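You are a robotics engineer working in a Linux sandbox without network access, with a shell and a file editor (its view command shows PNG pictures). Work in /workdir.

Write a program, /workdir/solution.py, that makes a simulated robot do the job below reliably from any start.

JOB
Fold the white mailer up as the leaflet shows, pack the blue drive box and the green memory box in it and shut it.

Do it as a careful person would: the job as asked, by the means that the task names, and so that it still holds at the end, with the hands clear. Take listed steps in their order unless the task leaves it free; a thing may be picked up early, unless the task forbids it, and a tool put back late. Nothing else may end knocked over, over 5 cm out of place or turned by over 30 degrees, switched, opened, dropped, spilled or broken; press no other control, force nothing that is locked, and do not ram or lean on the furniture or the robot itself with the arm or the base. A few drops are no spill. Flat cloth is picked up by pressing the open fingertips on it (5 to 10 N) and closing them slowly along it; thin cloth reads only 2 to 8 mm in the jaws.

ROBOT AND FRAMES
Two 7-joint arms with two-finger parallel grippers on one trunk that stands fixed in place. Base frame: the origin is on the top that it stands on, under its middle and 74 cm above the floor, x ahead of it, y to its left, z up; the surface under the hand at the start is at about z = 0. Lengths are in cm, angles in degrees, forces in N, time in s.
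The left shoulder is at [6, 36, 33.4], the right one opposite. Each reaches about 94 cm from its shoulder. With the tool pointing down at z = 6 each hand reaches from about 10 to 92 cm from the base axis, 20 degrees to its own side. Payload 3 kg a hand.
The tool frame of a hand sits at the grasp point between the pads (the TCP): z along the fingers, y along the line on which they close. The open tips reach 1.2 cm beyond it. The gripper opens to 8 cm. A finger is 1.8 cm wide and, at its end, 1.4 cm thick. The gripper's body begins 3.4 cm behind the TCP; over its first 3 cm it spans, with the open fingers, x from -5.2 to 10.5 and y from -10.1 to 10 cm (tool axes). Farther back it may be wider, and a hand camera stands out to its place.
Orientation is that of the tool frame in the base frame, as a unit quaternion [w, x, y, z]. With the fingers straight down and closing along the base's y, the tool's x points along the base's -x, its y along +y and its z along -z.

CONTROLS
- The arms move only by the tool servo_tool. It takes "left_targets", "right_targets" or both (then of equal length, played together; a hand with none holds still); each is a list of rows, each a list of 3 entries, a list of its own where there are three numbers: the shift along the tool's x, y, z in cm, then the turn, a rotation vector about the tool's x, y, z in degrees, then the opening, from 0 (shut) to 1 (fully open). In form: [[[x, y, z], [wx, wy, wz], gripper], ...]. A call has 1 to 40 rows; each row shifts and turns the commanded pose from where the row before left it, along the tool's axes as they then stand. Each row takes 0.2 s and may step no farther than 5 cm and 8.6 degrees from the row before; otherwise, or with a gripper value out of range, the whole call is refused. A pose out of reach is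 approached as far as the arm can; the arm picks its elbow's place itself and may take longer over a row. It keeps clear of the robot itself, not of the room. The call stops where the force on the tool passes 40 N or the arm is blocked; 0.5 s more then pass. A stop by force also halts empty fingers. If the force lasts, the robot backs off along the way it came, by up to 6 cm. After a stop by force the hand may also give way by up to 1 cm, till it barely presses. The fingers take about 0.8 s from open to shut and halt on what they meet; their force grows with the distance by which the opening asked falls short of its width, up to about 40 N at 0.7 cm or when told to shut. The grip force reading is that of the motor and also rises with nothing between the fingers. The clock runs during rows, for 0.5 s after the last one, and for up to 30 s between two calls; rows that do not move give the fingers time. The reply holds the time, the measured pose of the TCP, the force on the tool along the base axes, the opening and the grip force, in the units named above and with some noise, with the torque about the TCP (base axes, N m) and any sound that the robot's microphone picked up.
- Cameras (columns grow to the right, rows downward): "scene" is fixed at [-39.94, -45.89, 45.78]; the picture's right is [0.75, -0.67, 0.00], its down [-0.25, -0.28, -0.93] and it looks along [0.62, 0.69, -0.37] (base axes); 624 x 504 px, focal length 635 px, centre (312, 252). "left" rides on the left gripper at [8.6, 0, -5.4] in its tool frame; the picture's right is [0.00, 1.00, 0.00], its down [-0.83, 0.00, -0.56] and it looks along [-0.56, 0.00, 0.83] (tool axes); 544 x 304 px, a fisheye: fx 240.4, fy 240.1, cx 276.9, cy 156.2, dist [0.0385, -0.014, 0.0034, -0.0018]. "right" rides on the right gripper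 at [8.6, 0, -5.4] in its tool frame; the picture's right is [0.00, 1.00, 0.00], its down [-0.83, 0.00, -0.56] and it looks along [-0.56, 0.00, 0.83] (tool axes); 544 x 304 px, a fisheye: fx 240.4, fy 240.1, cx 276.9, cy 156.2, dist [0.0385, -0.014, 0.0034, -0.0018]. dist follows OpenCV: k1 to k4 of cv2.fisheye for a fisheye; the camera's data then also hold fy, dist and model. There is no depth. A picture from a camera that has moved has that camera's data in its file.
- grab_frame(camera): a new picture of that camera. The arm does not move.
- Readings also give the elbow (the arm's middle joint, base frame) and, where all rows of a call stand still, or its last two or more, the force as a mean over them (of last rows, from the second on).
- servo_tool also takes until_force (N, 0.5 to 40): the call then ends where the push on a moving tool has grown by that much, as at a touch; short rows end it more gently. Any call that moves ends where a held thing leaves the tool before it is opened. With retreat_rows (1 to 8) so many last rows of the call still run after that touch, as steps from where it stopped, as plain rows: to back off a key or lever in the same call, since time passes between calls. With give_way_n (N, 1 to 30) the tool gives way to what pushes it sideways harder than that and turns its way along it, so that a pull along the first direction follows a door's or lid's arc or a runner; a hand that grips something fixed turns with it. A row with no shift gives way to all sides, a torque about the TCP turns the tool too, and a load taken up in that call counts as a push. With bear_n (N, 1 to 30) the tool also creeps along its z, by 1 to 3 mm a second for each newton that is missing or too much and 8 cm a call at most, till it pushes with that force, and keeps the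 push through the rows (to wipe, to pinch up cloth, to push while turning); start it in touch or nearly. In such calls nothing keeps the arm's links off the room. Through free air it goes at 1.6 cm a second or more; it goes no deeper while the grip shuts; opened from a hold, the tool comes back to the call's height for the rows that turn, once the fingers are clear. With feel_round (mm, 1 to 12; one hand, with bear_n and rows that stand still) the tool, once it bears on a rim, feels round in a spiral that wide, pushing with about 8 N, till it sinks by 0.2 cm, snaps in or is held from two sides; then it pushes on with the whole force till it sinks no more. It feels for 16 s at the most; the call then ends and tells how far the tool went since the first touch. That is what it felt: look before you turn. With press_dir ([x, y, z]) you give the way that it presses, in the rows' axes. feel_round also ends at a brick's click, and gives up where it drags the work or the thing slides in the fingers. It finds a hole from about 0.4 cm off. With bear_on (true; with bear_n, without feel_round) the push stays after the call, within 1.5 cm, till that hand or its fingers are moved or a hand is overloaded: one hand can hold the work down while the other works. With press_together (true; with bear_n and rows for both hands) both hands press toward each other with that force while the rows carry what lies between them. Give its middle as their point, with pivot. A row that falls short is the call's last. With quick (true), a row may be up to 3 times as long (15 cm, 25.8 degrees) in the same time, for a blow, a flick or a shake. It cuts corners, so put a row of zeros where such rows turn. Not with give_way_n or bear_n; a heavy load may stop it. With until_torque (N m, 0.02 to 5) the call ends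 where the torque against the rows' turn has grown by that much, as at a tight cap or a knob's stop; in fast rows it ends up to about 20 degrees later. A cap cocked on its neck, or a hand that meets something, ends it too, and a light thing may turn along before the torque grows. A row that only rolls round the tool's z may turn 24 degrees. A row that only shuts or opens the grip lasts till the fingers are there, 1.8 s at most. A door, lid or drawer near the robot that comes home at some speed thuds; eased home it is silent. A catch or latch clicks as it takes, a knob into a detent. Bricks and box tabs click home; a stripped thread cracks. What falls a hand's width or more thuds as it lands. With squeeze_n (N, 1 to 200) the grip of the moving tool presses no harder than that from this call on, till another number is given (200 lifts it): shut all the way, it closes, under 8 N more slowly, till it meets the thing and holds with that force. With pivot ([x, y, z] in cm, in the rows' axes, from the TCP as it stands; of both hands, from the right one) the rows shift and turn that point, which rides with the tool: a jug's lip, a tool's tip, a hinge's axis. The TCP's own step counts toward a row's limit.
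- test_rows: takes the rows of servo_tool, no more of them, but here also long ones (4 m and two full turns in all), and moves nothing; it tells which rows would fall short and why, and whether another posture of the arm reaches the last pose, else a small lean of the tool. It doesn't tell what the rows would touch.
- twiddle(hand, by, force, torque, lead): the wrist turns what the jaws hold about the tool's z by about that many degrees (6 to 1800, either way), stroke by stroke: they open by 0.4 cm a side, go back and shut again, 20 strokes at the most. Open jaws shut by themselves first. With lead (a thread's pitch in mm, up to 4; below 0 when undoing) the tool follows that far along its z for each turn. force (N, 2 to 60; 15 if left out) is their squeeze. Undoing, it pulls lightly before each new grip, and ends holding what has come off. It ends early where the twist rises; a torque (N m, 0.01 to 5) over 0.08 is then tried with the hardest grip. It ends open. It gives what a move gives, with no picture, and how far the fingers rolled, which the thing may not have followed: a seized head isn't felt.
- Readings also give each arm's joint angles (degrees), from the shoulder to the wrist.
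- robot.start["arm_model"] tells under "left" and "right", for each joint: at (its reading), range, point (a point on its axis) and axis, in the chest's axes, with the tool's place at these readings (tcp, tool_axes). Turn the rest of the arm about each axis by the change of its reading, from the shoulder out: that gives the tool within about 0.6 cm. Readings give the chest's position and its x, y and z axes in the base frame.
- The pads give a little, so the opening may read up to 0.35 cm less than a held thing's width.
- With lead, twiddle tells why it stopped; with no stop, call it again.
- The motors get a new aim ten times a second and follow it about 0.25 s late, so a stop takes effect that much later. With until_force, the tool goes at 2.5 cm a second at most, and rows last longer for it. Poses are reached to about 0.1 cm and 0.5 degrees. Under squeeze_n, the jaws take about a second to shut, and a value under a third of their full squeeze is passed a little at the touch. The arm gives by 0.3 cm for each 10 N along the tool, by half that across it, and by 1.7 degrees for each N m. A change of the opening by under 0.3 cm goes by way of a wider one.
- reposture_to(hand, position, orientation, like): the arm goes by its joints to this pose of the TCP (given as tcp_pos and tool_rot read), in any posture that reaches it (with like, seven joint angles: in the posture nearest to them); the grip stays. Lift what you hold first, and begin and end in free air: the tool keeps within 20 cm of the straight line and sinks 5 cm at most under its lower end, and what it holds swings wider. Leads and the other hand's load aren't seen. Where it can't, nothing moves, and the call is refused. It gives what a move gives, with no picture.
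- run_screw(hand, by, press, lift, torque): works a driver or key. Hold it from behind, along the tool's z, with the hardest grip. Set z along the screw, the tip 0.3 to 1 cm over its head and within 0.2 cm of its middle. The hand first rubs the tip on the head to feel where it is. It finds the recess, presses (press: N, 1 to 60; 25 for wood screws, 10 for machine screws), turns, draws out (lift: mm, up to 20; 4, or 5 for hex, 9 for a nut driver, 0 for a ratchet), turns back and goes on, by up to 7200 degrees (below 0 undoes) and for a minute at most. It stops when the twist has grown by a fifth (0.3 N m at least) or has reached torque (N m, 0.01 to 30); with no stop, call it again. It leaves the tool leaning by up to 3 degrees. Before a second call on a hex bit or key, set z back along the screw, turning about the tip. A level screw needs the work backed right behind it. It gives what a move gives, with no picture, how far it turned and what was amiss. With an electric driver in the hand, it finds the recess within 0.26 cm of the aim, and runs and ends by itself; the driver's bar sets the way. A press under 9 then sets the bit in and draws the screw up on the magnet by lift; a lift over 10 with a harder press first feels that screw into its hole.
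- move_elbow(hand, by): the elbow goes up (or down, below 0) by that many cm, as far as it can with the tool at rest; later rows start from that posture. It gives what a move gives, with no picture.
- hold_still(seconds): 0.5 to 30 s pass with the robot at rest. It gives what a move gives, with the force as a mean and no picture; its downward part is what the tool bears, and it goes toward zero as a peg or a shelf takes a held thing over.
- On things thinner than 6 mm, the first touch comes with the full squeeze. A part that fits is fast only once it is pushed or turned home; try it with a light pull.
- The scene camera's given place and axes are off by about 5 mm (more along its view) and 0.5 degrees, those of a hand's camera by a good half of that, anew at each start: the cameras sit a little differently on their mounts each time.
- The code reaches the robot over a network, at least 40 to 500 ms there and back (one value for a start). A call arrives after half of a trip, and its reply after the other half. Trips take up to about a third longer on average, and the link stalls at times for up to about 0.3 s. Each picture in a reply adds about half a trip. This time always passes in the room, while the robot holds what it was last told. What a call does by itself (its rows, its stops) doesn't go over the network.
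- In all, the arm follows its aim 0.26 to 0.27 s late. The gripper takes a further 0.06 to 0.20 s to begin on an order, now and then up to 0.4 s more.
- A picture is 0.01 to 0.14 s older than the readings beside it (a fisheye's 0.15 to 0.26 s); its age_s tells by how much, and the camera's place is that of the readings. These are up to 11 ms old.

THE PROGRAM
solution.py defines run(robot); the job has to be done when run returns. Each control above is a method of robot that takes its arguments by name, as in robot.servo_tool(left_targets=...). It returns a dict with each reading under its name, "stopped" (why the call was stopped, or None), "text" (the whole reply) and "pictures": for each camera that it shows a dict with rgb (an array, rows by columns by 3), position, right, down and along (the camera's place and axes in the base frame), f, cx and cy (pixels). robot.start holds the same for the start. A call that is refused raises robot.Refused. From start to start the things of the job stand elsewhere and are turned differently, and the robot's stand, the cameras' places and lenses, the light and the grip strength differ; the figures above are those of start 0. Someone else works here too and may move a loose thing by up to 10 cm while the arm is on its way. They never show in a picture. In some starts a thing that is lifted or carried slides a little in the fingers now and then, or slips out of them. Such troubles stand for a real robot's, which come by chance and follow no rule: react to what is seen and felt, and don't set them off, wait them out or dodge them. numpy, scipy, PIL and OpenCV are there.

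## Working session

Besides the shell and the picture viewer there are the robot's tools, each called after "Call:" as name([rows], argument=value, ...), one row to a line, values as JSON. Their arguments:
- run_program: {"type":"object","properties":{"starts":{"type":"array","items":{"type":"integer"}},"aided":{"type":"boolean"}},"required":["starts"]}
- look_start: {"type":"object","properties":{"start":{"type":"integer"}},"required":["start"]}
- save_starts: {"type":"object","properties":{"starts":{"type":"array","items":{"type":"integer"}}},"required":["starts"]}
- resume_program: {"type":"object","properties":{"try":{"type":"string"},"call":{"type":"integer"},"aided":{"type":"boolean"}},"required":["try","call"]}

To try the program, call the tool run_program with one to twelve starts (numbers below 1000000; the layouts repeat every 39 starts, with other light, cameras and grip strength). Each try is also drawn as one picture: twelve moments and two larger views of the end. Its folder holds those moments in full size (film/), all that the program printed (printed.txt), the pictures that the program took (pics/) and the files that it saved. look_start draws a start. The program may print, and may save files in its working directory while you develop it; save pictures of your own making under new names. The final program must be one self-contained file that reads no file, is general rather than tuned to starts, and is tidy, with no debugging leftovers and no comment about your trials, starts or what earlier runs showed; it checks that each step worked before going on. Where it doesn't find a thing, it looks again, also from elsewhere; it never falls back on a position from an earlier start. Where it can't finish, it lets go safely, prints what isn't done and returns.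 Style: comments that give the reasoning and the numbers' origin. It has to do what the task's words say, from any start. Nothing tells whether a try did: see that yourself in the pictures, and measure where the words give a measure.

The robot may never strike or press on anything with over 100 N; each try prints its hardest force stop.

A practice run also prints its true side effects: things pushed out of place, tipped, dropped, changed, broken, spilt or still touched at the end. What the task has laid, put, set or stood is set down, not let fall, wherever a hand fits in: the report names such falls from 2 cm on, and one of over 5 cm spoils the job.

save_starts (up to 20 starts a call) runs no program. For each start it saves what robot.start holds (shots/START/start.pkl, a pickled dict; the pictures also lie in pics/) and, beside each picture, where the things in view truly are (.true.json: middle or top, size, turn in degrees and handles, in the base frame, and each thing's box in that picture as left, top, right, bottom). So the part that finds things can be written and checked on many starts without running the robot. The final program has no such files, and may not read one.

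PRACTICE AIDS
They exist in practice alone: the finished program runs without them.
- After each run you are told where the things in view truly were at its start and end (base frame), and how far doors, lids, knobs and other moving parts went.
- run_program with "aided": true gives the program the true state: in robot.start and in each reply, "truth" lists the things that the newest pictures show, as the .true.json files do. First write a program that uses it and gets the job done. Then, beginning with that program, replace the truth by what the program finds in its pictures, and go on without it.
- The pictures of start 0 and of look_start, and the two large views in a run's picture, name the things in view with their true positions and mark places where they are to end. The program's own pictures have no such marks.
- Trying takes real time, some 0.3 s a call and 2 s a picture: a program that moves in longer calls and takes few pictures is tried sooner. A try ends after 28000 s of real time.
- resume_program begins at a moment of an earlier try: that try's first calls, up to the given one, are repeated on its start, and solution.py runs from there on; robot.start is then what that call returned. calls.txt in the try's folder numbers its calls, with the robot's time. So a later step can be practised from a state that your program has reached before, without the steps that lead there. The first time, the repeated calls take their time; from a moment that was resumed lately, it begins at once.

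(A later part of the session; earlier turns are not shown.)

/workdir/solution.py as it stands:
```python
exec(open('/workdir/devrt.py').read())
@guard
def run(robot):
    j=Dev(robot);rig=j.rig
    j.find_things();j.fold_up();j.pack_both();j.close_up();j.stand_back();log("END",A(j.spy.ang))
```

Call:
run_program(starts=[0,1,2,6,26,32], aided=true)

```text
start 0: the program ran to its end; ended at 1048 s after 406 calls; force stops 23, the hardest at 40 N; side effects: none; picture: runs/095_start0/film.png
truly, at the start (base frame, cm): white mailer middle [13.5, 19.3, 0.2], turned -109.0 degrees; blue drive box middle [24.1, 49.5, 0.8], turned 151.0 degrees; green memory box middle [25.5, -16.9, 0.8], turned 48.0 degrees; mailer leaflet middle [51.2, 16.1, 13.3], turned -82.0 degrees; white mailer tuck flap middle [36.5, 11.5, 0.2], turned to -0.0 degrees (shut 90.0, open 0.0); white mailer lid middle [29.1, 14.0, 0.2], turned to -0.0 degrees (shut 90.0, open 0.0); white mailer right lid wing middle [26.0, 4.6, 0.2], turned to 0.0 degrees (shut 90.0, open 0.0); white mailer left lid wing middle [32.4, 23.3, 0.2], turned to 0.0 degrees (shut 90.0, open 0.0); white mailer back wall middle [21.4, 16.6, 0.2], turned to -0.0 degrees (shut 90.0, open 0.0); white mailer right back ear middle [17.8, 6.4, 0.2], turned to 0.0 degrees (shut 90.0, open 0.0); white mailer left back ear middle [24.7, 27.0, 0.2], turned to 0.0 degrees (shut 90.0, open 0.0); insulating tape middle [66.0, -21.0, 1.0], turned -90.0 degrees
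truly, at the end (base frame, cm): white mailer middle [23.9, -10.1, 0.2], turned 103.0 degrees; white mailer left wall top middle [25.9, -18.3, 6.1], turned to 89.6 degrees (shut 90.0, open 0.0); white mailer left outer wall middle [26.0, -18.7, 3.1], turned to 89.5 degrees (shut 90.0, open 0.0); white mailer left lid wing middle [25.8, -17.6, 3.9], turned to 88.3 degrees (shut 90.0, open 0.0); white mailer left inner wall middle [25.8, -18.0, 3.2], turned to 90.3 degrees (shut 90.0, open 0.0); white mailer left back ear middle [23.0, -19.0, 2.9], turned to 89.5 degrees (shut 90.0, open 0.0); mailer leaflet middle [51.1, 15.2, 13.3], turned -81.0 degrees
truly, parts that move: white mailer tuck flap turns from 90 (shut) to 0 (open) degrees: -0 at the start, -0.6 to 99.9 on the way, 90 at the end; white mailer lid turns from 90 (shut) to 0 (open) degrees: -0 at the start, -1.6 to 89.1 on the way, 89.1 at the end; white mailer right lid wing turns from 90 (shut) to 0 (open) degrees: 0 at the start, 0 to 152 on the way, 88.9 at the end; white mailer left lid wing turns from 90 (shut) to 0 (open) degrees: 0 at the start, -0.2 to 151.9 on the way, 88.3 at the end; white mailer back wall turns from 90 (shut) to 0 (open) degrees: -0 at the start, -0.2 to 91.3 on the way, 91.3 at the end; white mailer right back ear turns from 90 (shut) to 0 (open) degrees: 0 at the start, 0 to 144.6 on the way, 89.5 at the end; white mailer left back ear turns from 90 (shut) to 0 (open) degrees: 0 at the start, 0 to 139.3 on the way, 89.5 at the end; white mailer left inner wall turns from 90 (shut) to 0 (open) degrees: 0 at the start, 0 to 110.4 on the way, 90.3 at the end

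start 1: the program ran to its end; ended at 949 s after 365 calls; force stops 6, the hardest at 44 N; side effects: none; picture: runs/095_start1/film.png
truly, at the start (base frame, cm): white mailer middle [28.5, -1.3, 0.2], turned 86.0 degrees; blue drive box middle [25.2, -33.9, 0.8], turned 27.0 degrees; white mailer inside top [28.1, -1.3, 0.3], turned 86.0 degrees; green memory box middle [11.7, 19.9, 0.8], turned 70.0 degrees; white mailer left front ear middle [36.0, -12.7, 0.2], turned to -0.0 degrees (shut 90.0, open 0.0); white mailer left inner wall middle [27.2, -19.6, 0.2], turned to 0.0 degrees (shut 90.0, open 0.0); white mailer right front ear middle [37.5, 8.9, 0.2], turned to -0.0 degrees (shut 90.0, open 0.0); white mailer left wall top middle [27.5, -16.4, 0.2], turned to 0.0 degrees (shut 90.0, open 0.0); white mailer left outer wall middle [27.7, -13.1, 0.2], turned to -0.0 degrees (shut 90.0, open 0.0); white mailer front wall middle [36.8, -1.9, 0.2], turned to 0.0 degrees (shut 90.0, open 0.0); white mailer right wall top middle [29.6, 13.7, 0.2], turned to 0.0 degrees (shut 90.0, open 0.0); white mailer right outer wall middle [29.4, 10.4, 0.2], turned to -0.0 degrees (shut 90.0, open 0.0); white mailer right inner wall middle [29.8, 16.9, 0.2], turned to 0.0 degrees (shut 90.0, open 0.0)
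truly, at the end (base frame, cm): blue drive box middle [32.2, 19.9, 0.8], turned 131.0 degrees; white mailer left wall top middle [26.0, -18.3, 6.1], turned to 89.1 degrees (shut 90.0, open 0.0); white mailer left outer wall middle [26.1, -18.6, 3.1], turned to 89.5 degrees (shut 90.0, open 0.0); white mailer left lid wing middle [25.9, -17.5, 4.0], turned to 88.6 degrees (shut 90.0, open 0.0); white mailer left inner wall middle [25.9, -17.9, 3.2], turned to 90.5 degrees (shut 90.0, open 0.0)
truly, parts that move: white mailer left front ear turns from 90 (shut) to 0 (open) degrees: -0 at the start, -0 to 145 on the way, 89.4 at the end; white mailer left inner wall turns from 90 (shut) to 0 (open) degrees: 0 at the start, 0 to 108 on the way, 90.5 at the end; white mailer right front ear turns from 90 (shut) to 0 (open) degrees: -0 at the start, -0.1 to 143.5 on the way, 89.4 at the end; white mailer left wall top turns from 90 (shut) to 0 (open) degrees: 0 at the start, -0.6 to 90.8 on the way, 89.1 at the end; white mailer left outer wall turns from 90 (shut) to 0 (open) degrees: -0 at the start, -0.1 to 90.4 on the way, 89.5 at the end; white mailer front wall turns from 90 (shut) to 0 (open) degrees: 0 at the start, 0 to 85.5 on the way, 83.9 at the end; white mailer right wall top turns from 90 (shut) to 0 (open) degrees: 0 at the start, 0 to 90.6 on the way, 88.9 at the end; white mailer right outer wall turns from 90 (shut) to 0 (open) degrees: -0 at the start, -0 to 90.4 on the way, 89.5 at the end

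start 2: the program ran to its end; ended at 1233 s after 431 calls; force stops 14, the hardest at 46 N; side effects: none; picture: runs/095_start2/film.png
truly, at the start (base frame, cm): white mailer middle [8.0, 16.6, 0.2], turned -52.0 degrees; blue drive box middle [24.2, 47.7, 0.8], turned 112.0 degrees; white mailer inside top [8.3, 16.8, 0.3], turned -52.0 degrees; green memory box middle [16.5, -11.6, 0.8], turned 101.0 degrees; mailer leaflet middle [45.6, 26.5, 13.3], turned -76.0 degrees; insulating tape middle [61.0, -16.0, 1.0], turned -90.0 degrees; white mailer right lid wing middle [27.2, 19.0, 0.2], turned to 0.0 degrees (shut 90.0, open 0.0); mug middle [58.0, -30.0, 4.8], turned -50.0 degrees
truly, at the end (base frame, cm): white mailer middle [27.3, -10.2, 0.2], turned 62.0 degrees; blue drive box middle [26.1, -9.7, 2.7], turned -140.0 degrees; white mailer inside top [26.9, -10.0, 0.3], turned 62.0 degrees; green memory box middle [26.6, -9.8, 1.1], turned -29.0 degrees; white mailer tuck flap middle [22.4, -7.7, 19.1], turned to -0.9 degrees (shut 90.0, open 0.0); white mailer lid middle [22.4, -7.6, 11.3], turned to 2.2 degrees (shut 90.0, open 0.0); white mailer right lid wing middle [27.7, 0.5, 11.3], turned to 25.4 degrees (shut 90.0, open 0.0); white mailer left lid wing middle [20.7, -15.4, 11.3], turned to 91.9 degrees (shut 90.0, open 0.0); white mailer right wall top middle [31.3, -2.7, 6.1], turned to 87.1 degrees (shut 90.0, open 0.0); white mailer right inner wall middle [31.1, -3.0, 3.2], turned to 92.2 degrees (shut 90.0, open 0.0); white mailer right outer wall middle [31.4, -2.4, 3.1], turned to 89.5 degrees (shut 90.0, open 0.0); white mailer left wall top middle [23.3, -17.8, 6.1], turned to 86.0 degrees (shut 90.0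, open 0.0); white mailer back wall middle [22.4, -7.7, 3.1], turned to 88.3 degrees (shut 90.0, open 0.0); white mailer front wall middle [32.3, -12.9, 3.1], turned to 83.4 degrees (shut 90.0, open 0.0); white mailer left inner wall middle [23.4, -17.4, 3.2], turned to 93.3 degrees (shut 90.0, open 0.0); mailer leaflet middle [45.6, 26.5, 13.3], turned -76.0 degrees
truly, parts that move: white mailer right lid wing turns from 90 (shut) to 0 (open) degrees: 0 at the start, 0 to 49.3 on the way, 25.4 at the end; white mailer tuck flap turns from 90 (shut) to 0 (open) degrees: -0 at the start, -1.1 to -0 on the way, -0.9 at the end; white mailer left lid wing turns from 90 (shut) to 0 (open) degrees: 0 at the start, -0.2 to 159.8 on the way, 91.9 at the end; white mailer lid turns from 90 (shut) to 0 (open) degrees: -0 at the start, -1.1 to 2.7 on the way, 2.2 at the end; white mailer right back ear turns from 90 (shut) to 0 (open) degrees: 0 at the start, 0 to 143.9 on the way, 89.4 at the end; white mailer back wall turns from 90 (shut) to 0 (open) degrees: -0 at the start, -0 to 89.1 on the way, 88.3 at the end; white mailer right outer wall turns from 90 (shut) to 0 (open) degrees: -0 at the start, -0 to 90.4 on the way, 89.5 at the end; white mailer right wall top turns from 90 (shut) to 0 (open) degrees: 0 at the start, 0 to 89.6 on the way, 87.1 at the end

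start 6: the program ran to its end; ended at 312 s after 114 calls; force stops 0; side effects: none; picture: runs/095_start6/film.png
truly, at the start (base frame, cm): white mailer middle [19.0, 1.6, 0.2], turned 76.0 degrees; blue drive box middle [25.8, -23.5, 0.8], turned -108.0 degrees; white mailer inside top [18.6, 1.7, 0.3], turned 76.0 degrees; green memory box middle [25.4, 30.7, 0.8], turned 142.0 degrees; white mailer left front ear middle [24.4, -10.9, 0.2], turned to -0.0 degrees (shut 90.0, open 0.0); white mailer front wall middle [27.1, -0.4, 0.2], turned to 0.0 degrees (shut 90.0, open 0.0); white mailer right front ear middle [29.6, 10.2, 0.2], turned to -0.0 degrees (shut 90.0, open 0.0)
truly, at the end (base frame, cm): white mailer middle [19.5, -5.8, 0.2], turned 130.0 degrees; blue drive box middle [6.8, 64.9, 0.8], turned 0.0 degrees; white mailer inside top [19.2, -6.1, 0.3], turned 130.0 degrees; green memory box middle [28.9, 58.0, 0.8], turned 180.0 degrees; white mailer tuck flap middle [4.7, -18.2, 13.1], turned to -0.0 degrees (shut 90.0, open 0.0); white mailer lid middle [9.1, -14.5, 7.8], turned to -0.1 degrees (shut 90.0, open 0.0); white mailer left lid wing middle [15.4, -22.1, 7.8], turned to 0.1 degrees (shut 90.0, open 0.0); white mailer left back ear middle [20.6, -16.4, 3.8], turned to 81.7 degrees (shut 90.0, open 0.0); white mailer right lid wing middle [2.7, -7.0, 7.8], turned to 0.1 degrees (shut 90.0, open 0.0); white mailer back wall middle [13.7, -10.7, 2.2], turned to 43.1 degrees (shut 90.0, open 0.0); white mailer right back ear middle [9.3, -2.8, 3.8], turned to 81.1 degrees (shut 90.0, open 0.0); white mailer left outer wall middle [27.0, -14.9, 0.2], turned to -0.0 degrees (shut 90.0, open 0.0); white mailer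 left wall top middle [29.1, -17.4, 0.2], turned to 0.1 degrees (shut 90.0, open 0.0); white mailer front wall middle [25.9, -0.5, 0.2], turned to -0.2 degrees (shut 90.0, open 0.0); white mailer right front ear middle [20.1, 6.2, 2.5], turned to 80.9 degrees (shut 90.0, open 0.0); white mailer left front ear middle [32.7, -8.9, 0.2], turned to 0.2 degrees (shut 90.0, open 0.0)
truly, parts that move: white mailer left front ear turns from 90 (shut) to 0 (open) degrees: -0 at the start, -0 to 0.2 on the way, 0.2 at the end; white mailer front wall turns from 90 (shut) to 0 (open) degrees: 0 at the start, -0.2 to 0.3 on the way, -0.2 at the end; white mailer right front ear turns from 90 (shut) to 0 (open) degrees: -0 at the start, -0 to 141.6 on the way, 80.9 at the end; white mailer right inner wall turns from 90 (shut) to 0 (open) degrees: 0 at the start, 0 to 0 on the way, 0 at the end; white mailer right wall top turns from 90 (shut) to 0 (open) degrees: 0 at the start, 0 to 0 on the way, 0 at the end; white mailer right outer wall turns from 90 (shut) to 0 (open) degrees: -0 at the start, -0 to 0.2 on the way, 0.2 at the end; white mailer right back ear turns from 90 (shut) to 0 (open) degrees: 0 at the start, 0 to 142.2 on the way, 81.1 at the end; white mailer right lid wing turns from 90 (shut) to 0 (open) degrees: 0 at the start, 0 to 0.1 on the way, 0.1 at the end

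start 26: the program ran to its end; ended at 1001 s after 373 calls; force stops 1, the hardest at 42 N; side effects: none; picture: runs/095_start26/film.png
truly, at the start (base frame, cm): white mailer middle [4.0, -18.9, 0.2], turned -77.0 degrees; blue drive box middle [12.4, 17.8, 0.8], turned 46.0 degrees; white mailer inside top [4.4, -18.9, 0.3], turned -77.0 degrees; green memory box middle [21.8, -35.9, 0.8], turned 129.0 degrees; mailer leaflet middle [51.1, -18.3, 13.3], turned -81.0 degrees; white mailer right lid wing middle [22.3, -24.9, 0.2], turned to 0.0 degrees (shut 90.0, open 0.0); white mailer right back ear middle [14.4, -27.8, 0.2], turned to 0.0 degrees (shut 90.0, open 0.0); white mailer right inner wall middle [8.0, -36.8, 0.2], turned to 0.0 degrees (shut 90.0, open 0.0); mug middle [58.0, -60.0, 4.8], turned -50.0 degrees; white mailer right outer wall middle [6.6, -30.5, 0.2], turned to -0.0 degrees (shut 90.0, open 0.0); insulating tape middle [61.0, -46.0, 1.0], turned -90.0 degrees; white mailer tuck flap middle [27.8, -13.6, 0.2], turned to -0.0 degrees (shut 90.0, open 0.0)
truly, at the end (base frame, cm): white mailer left wall top middle [26.1, -18.4, 6.1], turned to 90.1 degrees (shut 90.0, open 0.0); white mailer left outer wall middle [26.1, -18.7, 3.1], turned to 89.5 degrees (shut 90.0, open 0.0); white mailer left lid wing middle [25.9, -17.6, 4.0], turned to 90.4 degrees (shut 90.0, open 0.0); white mailer left inner wall middle [26.0, -18.0, 3.2], turned to 89.2 degrees (shut 90.0, open 0.0); mailer leaflet middle [52.0, -18.1, 13.3], turned -83.0 degrees; mug middle [58.0, -60.0, 4.8], turned -50.0 degrees
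truly, parts that move: white mailer right lid wing turns from 90 (shut) to 0 (open) degrees: 0 at the start, 0 to 157.5 on the way, 90.5 at the end; white mailer right back ear turns from 90 (shut) to 0 (open) degrees: 0 at the start, 0 to 142.8 on the way, 89.5 at the end; white mailer right inner wall turns from 90 (shut) to 0 (open) degrees: 0 at the start, -0.1 to 101.7 on the way, 93.3 at the end; white mailer right outer wall turns from 90 (shut) to 0 (open) degrees: -0 at the start, -0 to 90.4 on the way, 89.5 at the end; white mailer tuck flap turns from 90 (shut) to 0 (open) degrees: -0 at the start, -1.3 to 99.5 on the way, 91 at the end; white mailer left lid wing turns from 90 (shut) to 0 (open) degrees: 0 at the start, -0.9 to 157.8 on the way, 90.4 at the end; white mailer left back ear turns from 90 (shut) to 0 (open) degrees: 0 at the start, 0 to 143 on the way, 89.4 at the end; white mailer left inner wall turns from 90 (shut) to 0 (open) degrees: 0 at the start, 0 to 109.2 on the way, 89.2 at the end

start 32: the program ran to its end; ended at 200 s after 152 calls; force stops 0; side effects: none; picture: runs/095_start32/film.png
truly, at the start (base frame, cm): white mailer middle [19.7, 4.5, 0.2], turned 102.0 degrees; blue drive box middle [15.4, -24.5, 0.8], turned 125.0 degrees; white mailer inside top [19.4, 4.4, 0.3], turned 102.0 degrees; green memory box middle [0.0, 22.0, 0.8], turned -47.0 degrees; white mailer left front ear middle [30.0, -4.5, 0.2], turned to -0.0 degrees (shut 90.0, open 0.0); white mailer left inner wall middle [23.5, -13.4, 0.2], turned to 0.0 degrees (shut 90.0, open 0.0); white mailer left wall top middle [22.8, -10.3, 0.2], turned to 0.0 degrees (shut 90.0, open 0.0); white mailer left outer wall middle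 [22.1, -7.1, 0.2], turned to -0.0 degrees (shut 90.0, open 0.0); white mailer front wall middle [27.9, 6.2, 0.2], turned to 0.0 degrees (shut 90.0, open 0.0)
truly, at the end (base frame, cm): white mailer middle [19.7, 4.5, 0.2], turned 102.0 degrees; blue drive box middle [15.4, -24.5, 0.8], turned 125.0 degrees; white mailer inside top [19.4, 4.4, 0.3], turned 102.0 degrees; green memory box middle [0.0, 22.0, 0.8], turned -47.0 degrees; white mailer right inner wall middle [16.0, 22.4, 0.2], turned to 0.0 degrees (shut 90.0, open 0.0); white mailer right wall top middle [16.7, 19.3, 0.2], turned to 0.0 degrees (shut 90.0, open 0.0); white mailer right front ear middle [25.6, 16.8, 0.2], turned to -0.0 degrees (shut 90.0, open 0.0); white mailer right outer wall middle [17.3, 16.0, 0.2], turned to -0.0 degrees (shut 90.0, open 0.0); white mailer right back ear middle [9.5, 13.5, 0.2], turned to 0.0 degrees (shut 90.0, open 0.0); white mailer front wall middle [27.9, 6.2, 0.2], turned to 0.0 degrees (shut 90.0, open 0.0); white mailer back wall middle [11.6, 2.8, 0.2], turned to -0.0 degrees (shut 90.0, open 0.0); white mailer right lid wing middle [1.5, 10.8, 0.2], turned to 0.0 degrees (shut 90.0, open 0.0); white mailer lid middle [3.5, 1.1, 0.2], turned to -0.0 degrees (shut 90.0, open 0.0); white mailer left front ear middle [30.0, -4.5, 0.2], turned to -0.0 degrees (shut 90.0, open 0.0); white mailer left outer wall middle [22.1, -7.1, 0.2], turned to -0.0 degrees (shut 90.0, open 0.0); white mailer left back ear middle [13.9, -7.8, 0.2], turned to 0.0 degrees (shut 90.0, open 0.0)
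truly, parts that move: white mailer left front ear turns from 90 (shut) to 0 (open) degrees: -0 at the start, -0 to -0 on the way, -0 at the end; white mailer left inner wall turns from 90 (shut) to 0 (open) degrees: 0 at the start, 0 to 0 on the way, 0 at the end; white mailer left wall top turns from 90 (shut) to 0 (open) degrees: 0 at the start, 0 to 0 on the way, 0 at the end; white mailer left outer wall turns from 90 (shut) to 0 (open) degrees: -0 at the start, -0 to -0 on the way, -0 at the end; white mailer front wall turns from 90 (shut) to 0 (open) degrees: 0 at the start, 0 to 0 on the way, 0 at the end; white mailer right outer wall turns from 90 (shut) to 0 (open) degrees: -0 at the start, -0 to -0 on the way, -0 at the end; white mailer right wall top turns from 90 (shut) to 0 (open) degrees: 0 at the start, 0 to 0 on the way, 0 at the end; white mailer right front ear turns from 90 (shut) to 0 (open) degrees: -0 at the start, -0 to -0 on the way, -0 at the end
```

```bash
cd /workdir && wc -l src/*.py && cat brief.sh last.sh mk.sh && ./brief.sh 6
```

```text
  110 src/a_head.py
   87 src/b_arm.py
   87 src/c_card.py
  180 src/d_plan.py
  135 src/e_rig.py
  310 src/f_see.py
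  284 src/g_strokes.py
  231 src/h_bench.py
  296 src/i_move.py
  252 src/j_job.py
 1972 total
./last.sh ${1:-4} ${2:-110} | grep -E '^[0-9]+_start|^!|stopped|REFUSED|CRASH|END|OOR|thud' | sed 's/; the commanded.*//;s/stopped in row [0-9]* //;s/ hand//' | uniq
# ./last.sh [n runs] [width] [tail lines]   or   R=094_start1 ./last.sh
d=$(ls -d /workdir/runs/$R* | tail -${1:-1}); [ -d "/workdir/runs/$R" ] && [ -n "$R" ] && d=/workdir/runs/$R
for x in $d; do basename $x; sed 's/  */ /g;s/\[ /[/g;s/ \]/]/g;s/out of reach, approached as far as the arm can/OOR/;s/(1 is at the shoulder)//' $x/log.txt | grep -v posture | sed -E "s/: the force on the tool passed its limit//;s/ \(the readings.*//;s/ [lr][0-9]+:-?0\.[0-2][0-9]//g;s/ true \[-?0\.[0-2]? -?0\.[0-2]? -?0\.[0-7]?\]//;s/ [lr][fb]e(89|90)//g;s/left ([0-9-])/L\1/g;s/right ([0-9-])/R\1/g" | cut -c1-${2:-200} | tail -${3:-200}; done
# ./mk.sh 'code'  (fresh start)   or   ./mk.sh RUN CALL 'code'  (resume); code goes into run(), j = job
if [ $# -eq 1 ]; then H="j=Dev(robot)"; C="$1"; else H="j=resume(robot,'$1',$2)"; C="$3"; fi
printf "exec(open('/workdir/devrt.py').read())\n@guard\ndef run(robot):\n    %s;rig=j.rig\n" "$H" > /workdir/solution.py; echo "$C" | sed 's/^/    /' >> /workdir/solution.py
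095_start0
 103>> (left) at 40 N
 203>> (left) at 40 N
 205>> (left) at 40 N
 207>> (left) at 40 N
 209>> (left) at 40 N
 211>> (left) at 40 N
 213>> (left) at 40 N
 215>> (left) at 40 N
 217>> (left) at 40 N
! 217 lifting a side: (left) at 40 N
! again 224 lifting a side
 228>> (left) at 40 N
 230>> (left) at 40 N
 233>> (left) at 40 N
 235>> (left) at 40 N
 237>> (left) at 40 N
 239>> (left) at 40 N
 241>> (left) at 40 N
 243>> (left) at 40 N
! 244 lifting a side: the left met nothing where it should
! again 251 lifting a side
 255>> (left) at 40 N
 257>> (left) at 40 N
 262>> (left) at 40 N
 263>> (left) at 40 N
 283>> (left) at 40 N
 284>> (left) at 40 N
END T90 L89 rw89 lw88 B91 li90 lt90 lo90 ro90 F84 rt90 ri89
095_start1
 234>> (left): the held thing left the tool
! 236 packing the blue box: the box is not in the jaws
 251>> (left) at 40 N
 253>> (left) at 40 N
 255>> (left) at 44 N
! 255 folding a wing: (left) at 44 N
! again 263 folding a wing
 289>> (left) at 42 N
! 289 folding a wing: (left) at 42 N
! again 297 folding a wing
 302>> (left) at 44 N
! 302 folding a wing: (left) at 44 N
! again 310 folding a wing
 314>> (left) at 43 N
! 314 folding a wing: (left) at 43 N
! again 321 folding a wing
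END li90 lt89 lo90 F84 rt89 ro90 ri90 rw89 B91 L88 T91 lw89
095_start2
 230>> (left) at 40 N
 232>> (left) at 40 N
 234>> (left) at 40 N
 236>> (left) at 40 N
 238>> (left) at 40 N
 240>> (left) at 40 N
 242>> (left) at 40 N
 262>> (left) at 40 N
 263>> (left) at 40 N
! 282 packing the green box: the box has been moved
 350>> (left) at 45 N
! 350 folding a wing: (left) at 45 N
! again 359 folding a wing
 364>> (left) at 42 N
! 364 folding a wing: (left) at 42 N
! again 373 folding a wing
 386>> (left) at 42 N
! 386 folding a wing: (left) at 42 N
! again 395 folding a wing
 401>> (left) at 46 N
! 401 folding a wing: (left) at 46 N
! again 410 folding a wing
 423>> (right) at 42 N
! 423 folding a wing: (right) at 42 N
CRASH Unfinished('folding a wing') [('close_up', 243), ('wing', 211), ('fold', 116), ('attempt', 70), ('attemp
095_start26
 285>> (right) at 42 N
! 285 folding a wing: (right) at 42 N
! again 296 folding a wing
END rw90 ri93 ro90 T91 lw90 li89 lt90 lo90 L88 B91 F84 rt86
095_start32
 REFUSED it found no way there; nothing moved right [70.9, 18.4, 1.9, 140.5, 64.7, 36.4, 38.6] [94.0, 23.0, -0
 REFUSED it found no way there; nothing moved right [70.9, 18.4, 1.9, 140.5, 64.6, 36.4, 38.5] [94.0, 23.0, -0
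! 20 setting the green box aside: the right arm found no free way
 REFUSED it found no way there; nothing moved right [58.7, 2.7, 2.1, 147.1, 63.7, 72.8, -62.8] [97.0, 23.0, -3
 REFUSED it found no way there; nothing moved right [58.7, 2.6, 2.1, 147.1, 63.7, 72.8, -62.6] [97.0, 23.0, -3
! 29 setting the green box aside: the right arm found no free way
 REFUSED it found no way there; nothing moved right [46.4, -3.1, 6.0, 148.6, 51.2, 70.7, 42.1] [96.0, 23.0, -3
 REFUSED it found no way there; nothing moved right [46.4, -3.1, 6.0, 148.6, 51.2, 70.7, 42.0] [96.0, 23.0, -3
! 38 setting the green box aside: the right arm found no free way
 REFUSED it found no way there; nothing moved right [56.5, -3.2, 8.1, 151.9, 52.1, 67.4, 2.1] [96.0, 23.0, -3.
 REFUSED it found no way there; nothing moved right [56.4, -3.2, 8.1, 151.9, 52.1, 67.4, 2.0] [96.0, 23.0, -3.
! 47 setting the green box aside: the right arm found no free way
 REFUSED it found no way there; nothing moved right [32.8, -17.0, 6.0, 161.7, 51.6, 66.1, -3.3] [97.0, 23.0, -
 REFUSED it found no way there; nothing moved right [32.8, -17.0, 6.0, 161.8, 51.6, 66.1, -3.3] [97.0, 23.0, -
! 56 setting the green box aside: the right arm found no free way
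 REFUSED it found no way there; nothing moved right [45.0, -4.2, 2.3, 150.3, 65.5, 67.9, 7.3] [96.0, 23.0, -2.
! 65 setting the green box aside: the right arm found no free way
 REFUSED it found no way there; nothing moved right [37.8, 9.2, 0.5, 144.3, 35.4, 79.5, 15.4] [96.0, 23.0, -3.
 REFUSED it found no way there; nothing moved right [37.8, 9.1, 0.5, 144.4, 35.5, 79.4, 15.4] [96.0, 23.0, -3.
! 74 setting the green box aside: the right arm found no free way
 REFUSED it found no way there; nothing moved right [64.8, 9.7, 2.1, 144.1, 75.7, 60.8, -108.7] [96.0, 23.0, -
! 83 setting the green box aside: the right arm found no free way
CRASH Unfinished('setting the green box aside') [('run', 5), ('fold_up', 163), ('clear_zone', 55), ('attempt',
095_start6
CRASH TypeError("unsupported operand type(s) for +: 'NoneType' and 'list'") [('attempt', 47), ('st', 69), ('st
```

```bash
cd /workdir && cat src/j_job.py
```

```text
# ---------------------------------------------------------------- the job

class Task(NamedTuple):
    """One way of making a fold."""
    side: int  # of the mailer, from which the working hand comes; 0 for either
    stroke: list
    hold: list = None


def spots(xs, ys, yaws):
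    return [vec(*spot) for spot in product(xs, ys, yaws)]


# Both arms have to reach the mailer, and raised card has to clear the post, the arms' feet and
# the leaflet.  That leaves these spots (x, y, yaw), among which each step picks with the model.
LID_AWAY = spots((8, 6), (0,), (-90,))
LID_ASIDE = spots((13, 11), (-7, -4), (-135,))
LID_NEAR = (spots((32, 30, 27), (-3, -10), (110, 100)) + spots((25,), (-10,), (110,))
            + spots((22, 21, 19), (-8, -6), (120, 130)))
WALLS_UP = spots((21, 24, 27), (5, 8), (108, 95))
AHEAD = spots((21, 26), (0,), (65, 90, 115))
FOR_WING = {side: spots((21, 24), (-15 * side,), (90 - 30 * side, 90 - 15 * side))
            + spots((28,), (-10 * side,), (90 - 30 * side,)) for side in (1, -1)}
FOR_LID = [vec(x, y * side, 90 + yaw * side) for side in (1, -1) for x, y, yaw in (
    (24, -10, 15), (24, -5, 15), (20, -10, 30), (20, -5, 30), (20, 0, 20), (24, 0, 0))]


class Job(Mover):
    """The steps."""

    def __init__(self, rig):
        super().__init__(rig)
        self.zone = np.zeros(GRID.shape[:2], bool)  # the cells that the mailer needs

    def attempt(self, what, step, is_done, look, tries=5):
        """Repeat a step till it is done.  After a mishap the hands let go and look again."""
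        upset = False
        for tries_left in range(tries, -1, -1):
            try:
                if upset:
                    self.back_off()
                    look()
                upset = False
                if is_done():
                    return
                if tries_left:
                    step()
            except Mishap as mishap:
                print("%s: %s" % (what, mishap))
                upset = True
        raise Unfinished(what)

    def clear_zone(self, zone):
        for colour in sorted(self.boxes, key=lambda colour: self.boxes[colour].frame[0, 3]):
            self.attempt("setting the %s box aside" % colour,
                         lambda: self.set_aside(colour, zone | self.zone),
                         lambda: not np.any(zone & footprint(self.boxes[colour].points(), 0)),
                         lambda: self.search_box(colour), tries=8)

    def carry_out_clear(self, plan, frames):
        """Carry out a plan that takes the mailer through these frames, with no box in its way."""
        points = [self.mailer.at(frame).points() for frame in frames]
        for way in plan.stroke + (plan.hold or []):
            balls = hand_balls((plan.frame @ way.pose)[None], way.opening)[0]
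            points.append(balls[balls[:, 2] - balls[:, 3] < 2, :3])
        self.clear_zone(footprint(np.concatenate(points), 2))
        self.carry_out(plan)

    def plan_fold(self, frame, tasks, folds):
        """The best plan for the tasks with the mailer in this frame; `folds` are the angles that
        its creases go through."""
        states = [self.mailer.at(frame).folded(angles) for angles in ({}, *folds)]
        room = min(map(self.room_for, states)) + 0.5
        plans = []
        for task in tasks:
            pressed = [way.pose[:3, 3] for way in task.stroke + (task.hold or []) if way.force]
            if room > 0.8 and self.is_on_table(frame, [(0, 0, 0)] + pressed):
                plans += [self.plan(frame, hand, task.stroke, task.hold, states)
                          for hand in HANDS if SIDE[hand] * task.side * frame[1, 0] >= 0]
        plan = best_of(plans)
        return plan._replace(rating=min(plan.rating, room))

    def make_room(self, rate, choice_of_spots):
        """Bring the mailer to where the arms have room; rate(frame) tells how much they have."""
        def distance(spot):
            return norm(way_to(self.mailer.frame, spot) / (1, 1, 4))

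        def move():
            plan, frames = self.plan_move(spot)
            self.carry_out_clear(plan, frames)
            self.look(self.mailer.at(frames[-1]))

        def is_there():
            return distance(spot) < 0.6 or rate(self.mailer.frame) > min(rating - 0.6, 1.5)

        if rate(self.mailer.frame) < 1.5:
            rating, spot = best_of((rate(on_table(*spot)), spot)
                                   for spot in sorted(choice_of_spots, key=distance))[:2]
            if rating < 0:
                raise Mishap("there is no room for it anywhere")
            self.attempt("moving the mailer", move, is_there, self.look, tries=10)

    def make_fold(self, tasks, folds, choice_of_spots):
        self.make_room(lambda frame: self.plan_fold(frame, tasks, folds).rating, choice_of_spots)
        self.carry_out_clear(self.plan_fold(self.mailer.frame, tasks, folds), [self.mailer.frame])

    def fold(self, what, tasks, folds, choice_of_spots, is_done):
        """Repeat a fold till is_done(angles) holds for the angles that are seen.  tasks(angles)
        gives ways to make it, and the last of `folds` is what should stay of it."""
        unsure = {name: (0, 96) for name in folds[-1]}

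        def step():
            self.make_fold(tasks(self.mailer.angles), folds, choice_of_spots)
            self.look(self.mailer.folded(folds[-1]), unsure)

        self.attempt(what, step, lambda: is_done(self.mailer.angles), lambda: self.look(unsure=unsure))

    def ear(self, wall, side, pitches, choice_of_spots):
        name, end = (wall + " ear", side), 1 if wall == "back" else -1

        def tasks(angles):
            point = vec(-6 * side, 7.7 * end, CARD)
            return [Task(side, fold_ear(side, end, angles[name], pitch),
                         bear_down(point, attitude(-side, 0, 6, pitch))) for pitch in pitches]

        self.fold("folding a %s ear" % wall, tasks, [{name: 82}], choice_of_spots,
                  lambda angles: angles[name] > 70)

    def wall(self, name, side, pitches, choice_of_spots):
        def tasks(angles):
            return [Task(0, fold_wall(side, 1 if name == "back" else -1, angles[name], *pitches))]

        self.fold("folding the %s wall" % name, tasks, [{name: a} for a in (6, 20, 93, 45)],
                  choice_of_spots, lambda angles: angles[name] > 36)

    def side(self, side):
        outer, top, inner = strip = [(name, side) for name in ("outer", "top", "inner")]
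        walls = {"back": 83.8, "front": 83.8}  # they spring out till their ears jam in the side
        choice_of_spots = LID_NEAR if side == 1 else WALLS_UP
        clicks = self.rig.clicks

        def lifts(angles):
            hold = bear_down(vec(-16.5, 0, CARD), attitude(-1, 0, 8, 3))
            return [Task(side, lift_side(side), hold if side == 1 else hold_front(1, angles["front"]))]

        def rolls(angles):
            hold = hold_walls(-1, angles["back"], angles["front"])
            return [Task(side, roll_side(side, angles[outer], angles[top]),
                         hold if side == 1 else hold_front(1, angles["front"]))]

        self.fold("lifting a side", lifts, [{outer: 64}, {outer: 27}], choice_of_spots,
                  lambda angles: angles[outer] > 11)
        self.fold("rolling a side over", rolls, [walls, dict.fromkeys(strip, 90) | walls], choice_of_spots,
                  lambda angles: angles[outer] > 75 and self.rig.clicks >= clicks + 2)
        self.mailer = self.mailer.folded(dict.fromkeys(strip, 90) | walls)

    def fold_up(self):
        lid_away = self.mailer.frame[0, 1] > 0
        way = [LID_AWAY[0], LID_ASIDE[0]] if lid_away else [LID_NEAR[0]]
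        frames = frames_along(self.mailer.frame, way + [(22, -8, 120), (26, -10, 105), WALLS_UP[0]])
        self.zone = footprint(np.concatenate([self.mailer.at(frame).points() for frame in frames]), 2)
        # A box near a shoulder takes a tilted hand, for which there is room while the card is flat.
        self.clear_zone(self.zone | footprint(FIXED_BALLS[len(POST_BALLS):], 20))
        for side in (1, -1):
            self.ear("back", side, *(((-18, -10), LID_AWAY) if lid_away else ((14,), LID_NEAR)))
        self.wall("back", *((-1, (-45, 12), LID_ASIDE) if lid_away else (1, (-25, 35), LID_NEAR)))
        for side in (1, -1):
            self.ear("front", side, (-3, -12), LID_NEAR)
        self.wall("front", 1, (45, -12), LID_NEAR)
        for side in (1, -1):
            self.side(side)

    def pack(self, colour):
        def plans(frame):
            mailer = self.mailer.at(frame)
            for taking in self.pick_plans(self.boxes[colour].frame, self.bystanders(colour, mailer), (0,)):
                for stroke in pack(colour):
                    putting = self.plan(frame, taking.hand, stroke, None, [mailer])
                    if putting.rating > 1 and self.room_for(mailer) > 1:
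                        yield from islice(self.transfer_plans(colour, taking, putting, mailer), 14)

        def step():
            plan = best_of(plans(self.mailer.frame), 1.5)
            if plan.rating > 1:
                self.transfer(colour, plan)
                look()
            elif any(best_of(plans(on_table(*spot)), 1.5).rating > 1.5 for spot in AHEAD):
                self.make_room(lambda frame: best_of(plans(frame)).rating, AHEAD)
            else:
                self.set_aside(colour, footprint(self.mailer.points(), 6) | footprint(self.boxes[colour].points(), 2))

        def look():
            box = self.boxes.pop(colour)
            try:
                if max(print_inside(view, self.mailer, colour) for view in self.look()) > 3:
                    box = None
            finally:
                if box:
                    self.boxes[colour] = box
            if box:
                self.search_box(colour)

        self.attempt("packing the %s box" % colour, step, lambda: colour not in self.boxes, look, tries=10)

    def wing(self, side):
        def tasks(angles):
            hold = take_front(-3.4 * side, attitude(-side, 0, 3), angles["front"])
            return [Task(side, fold_wing(side, lean), hold) for lean in (17, 12)]

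        name = "wing", side
        self.fold("folding a wing", tasks, [{name: 90}], FOR_WING[side], lambda angles: angles[name] > 80)

    def tuck(self):
        def tasks(angles):
            lid = self.mailer.at(np.eye(4)).poses["lid"]
            return [Task(side, fold_tuck(side, lean, lid), hold_side(-side))
                    for lean in (3, 12) for side in (1, -1)]

        self.fold("folding the tuck flap", tasks, [{"tuck": 25}], FOR_LID,
                  lambda angles: angles["tuck"] > 15)

    def shut(self):
        def tasks(angles):
            tuck = self.mailer.at(np.eye(4)).poses["tuck"]
            is_open = angles["lid"] < 20 and angles["tuck"] < 50
            return [Task(side, square_tuck(side, lean, tuck) * int(is_open) + shut_lid(side, lean),
                         hold_side(-side)) for lean in (3, 12) for side in (1, -1)]

        self.fold("shutting the lid", tasks, [{"lid": 50}, {"lid": 96, "tuck": 84}], FOR_LID,
                  lambda angles: angles["lid"] > 88 and angles["tuck"] > 60)

    def find_things(self):
        for hand in HANDS:
            self.rig.nudge(hand, (0, 0, 10), 4)
        self.attempt("finding the things", self.get_acquainted, lambda: self.free is not None, lambda: None)

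    def pack_both(self):
        for colour in ("green", "blue"):
            self.pack(colour)

    def close_up(self):
        for side in (-1, 1):
            self.wing(side)
        self.tuck()
        self.shut()

    def stand_back(self):
        self.back_off()
        for hand in HANDS:
            self.retire(hand)
```

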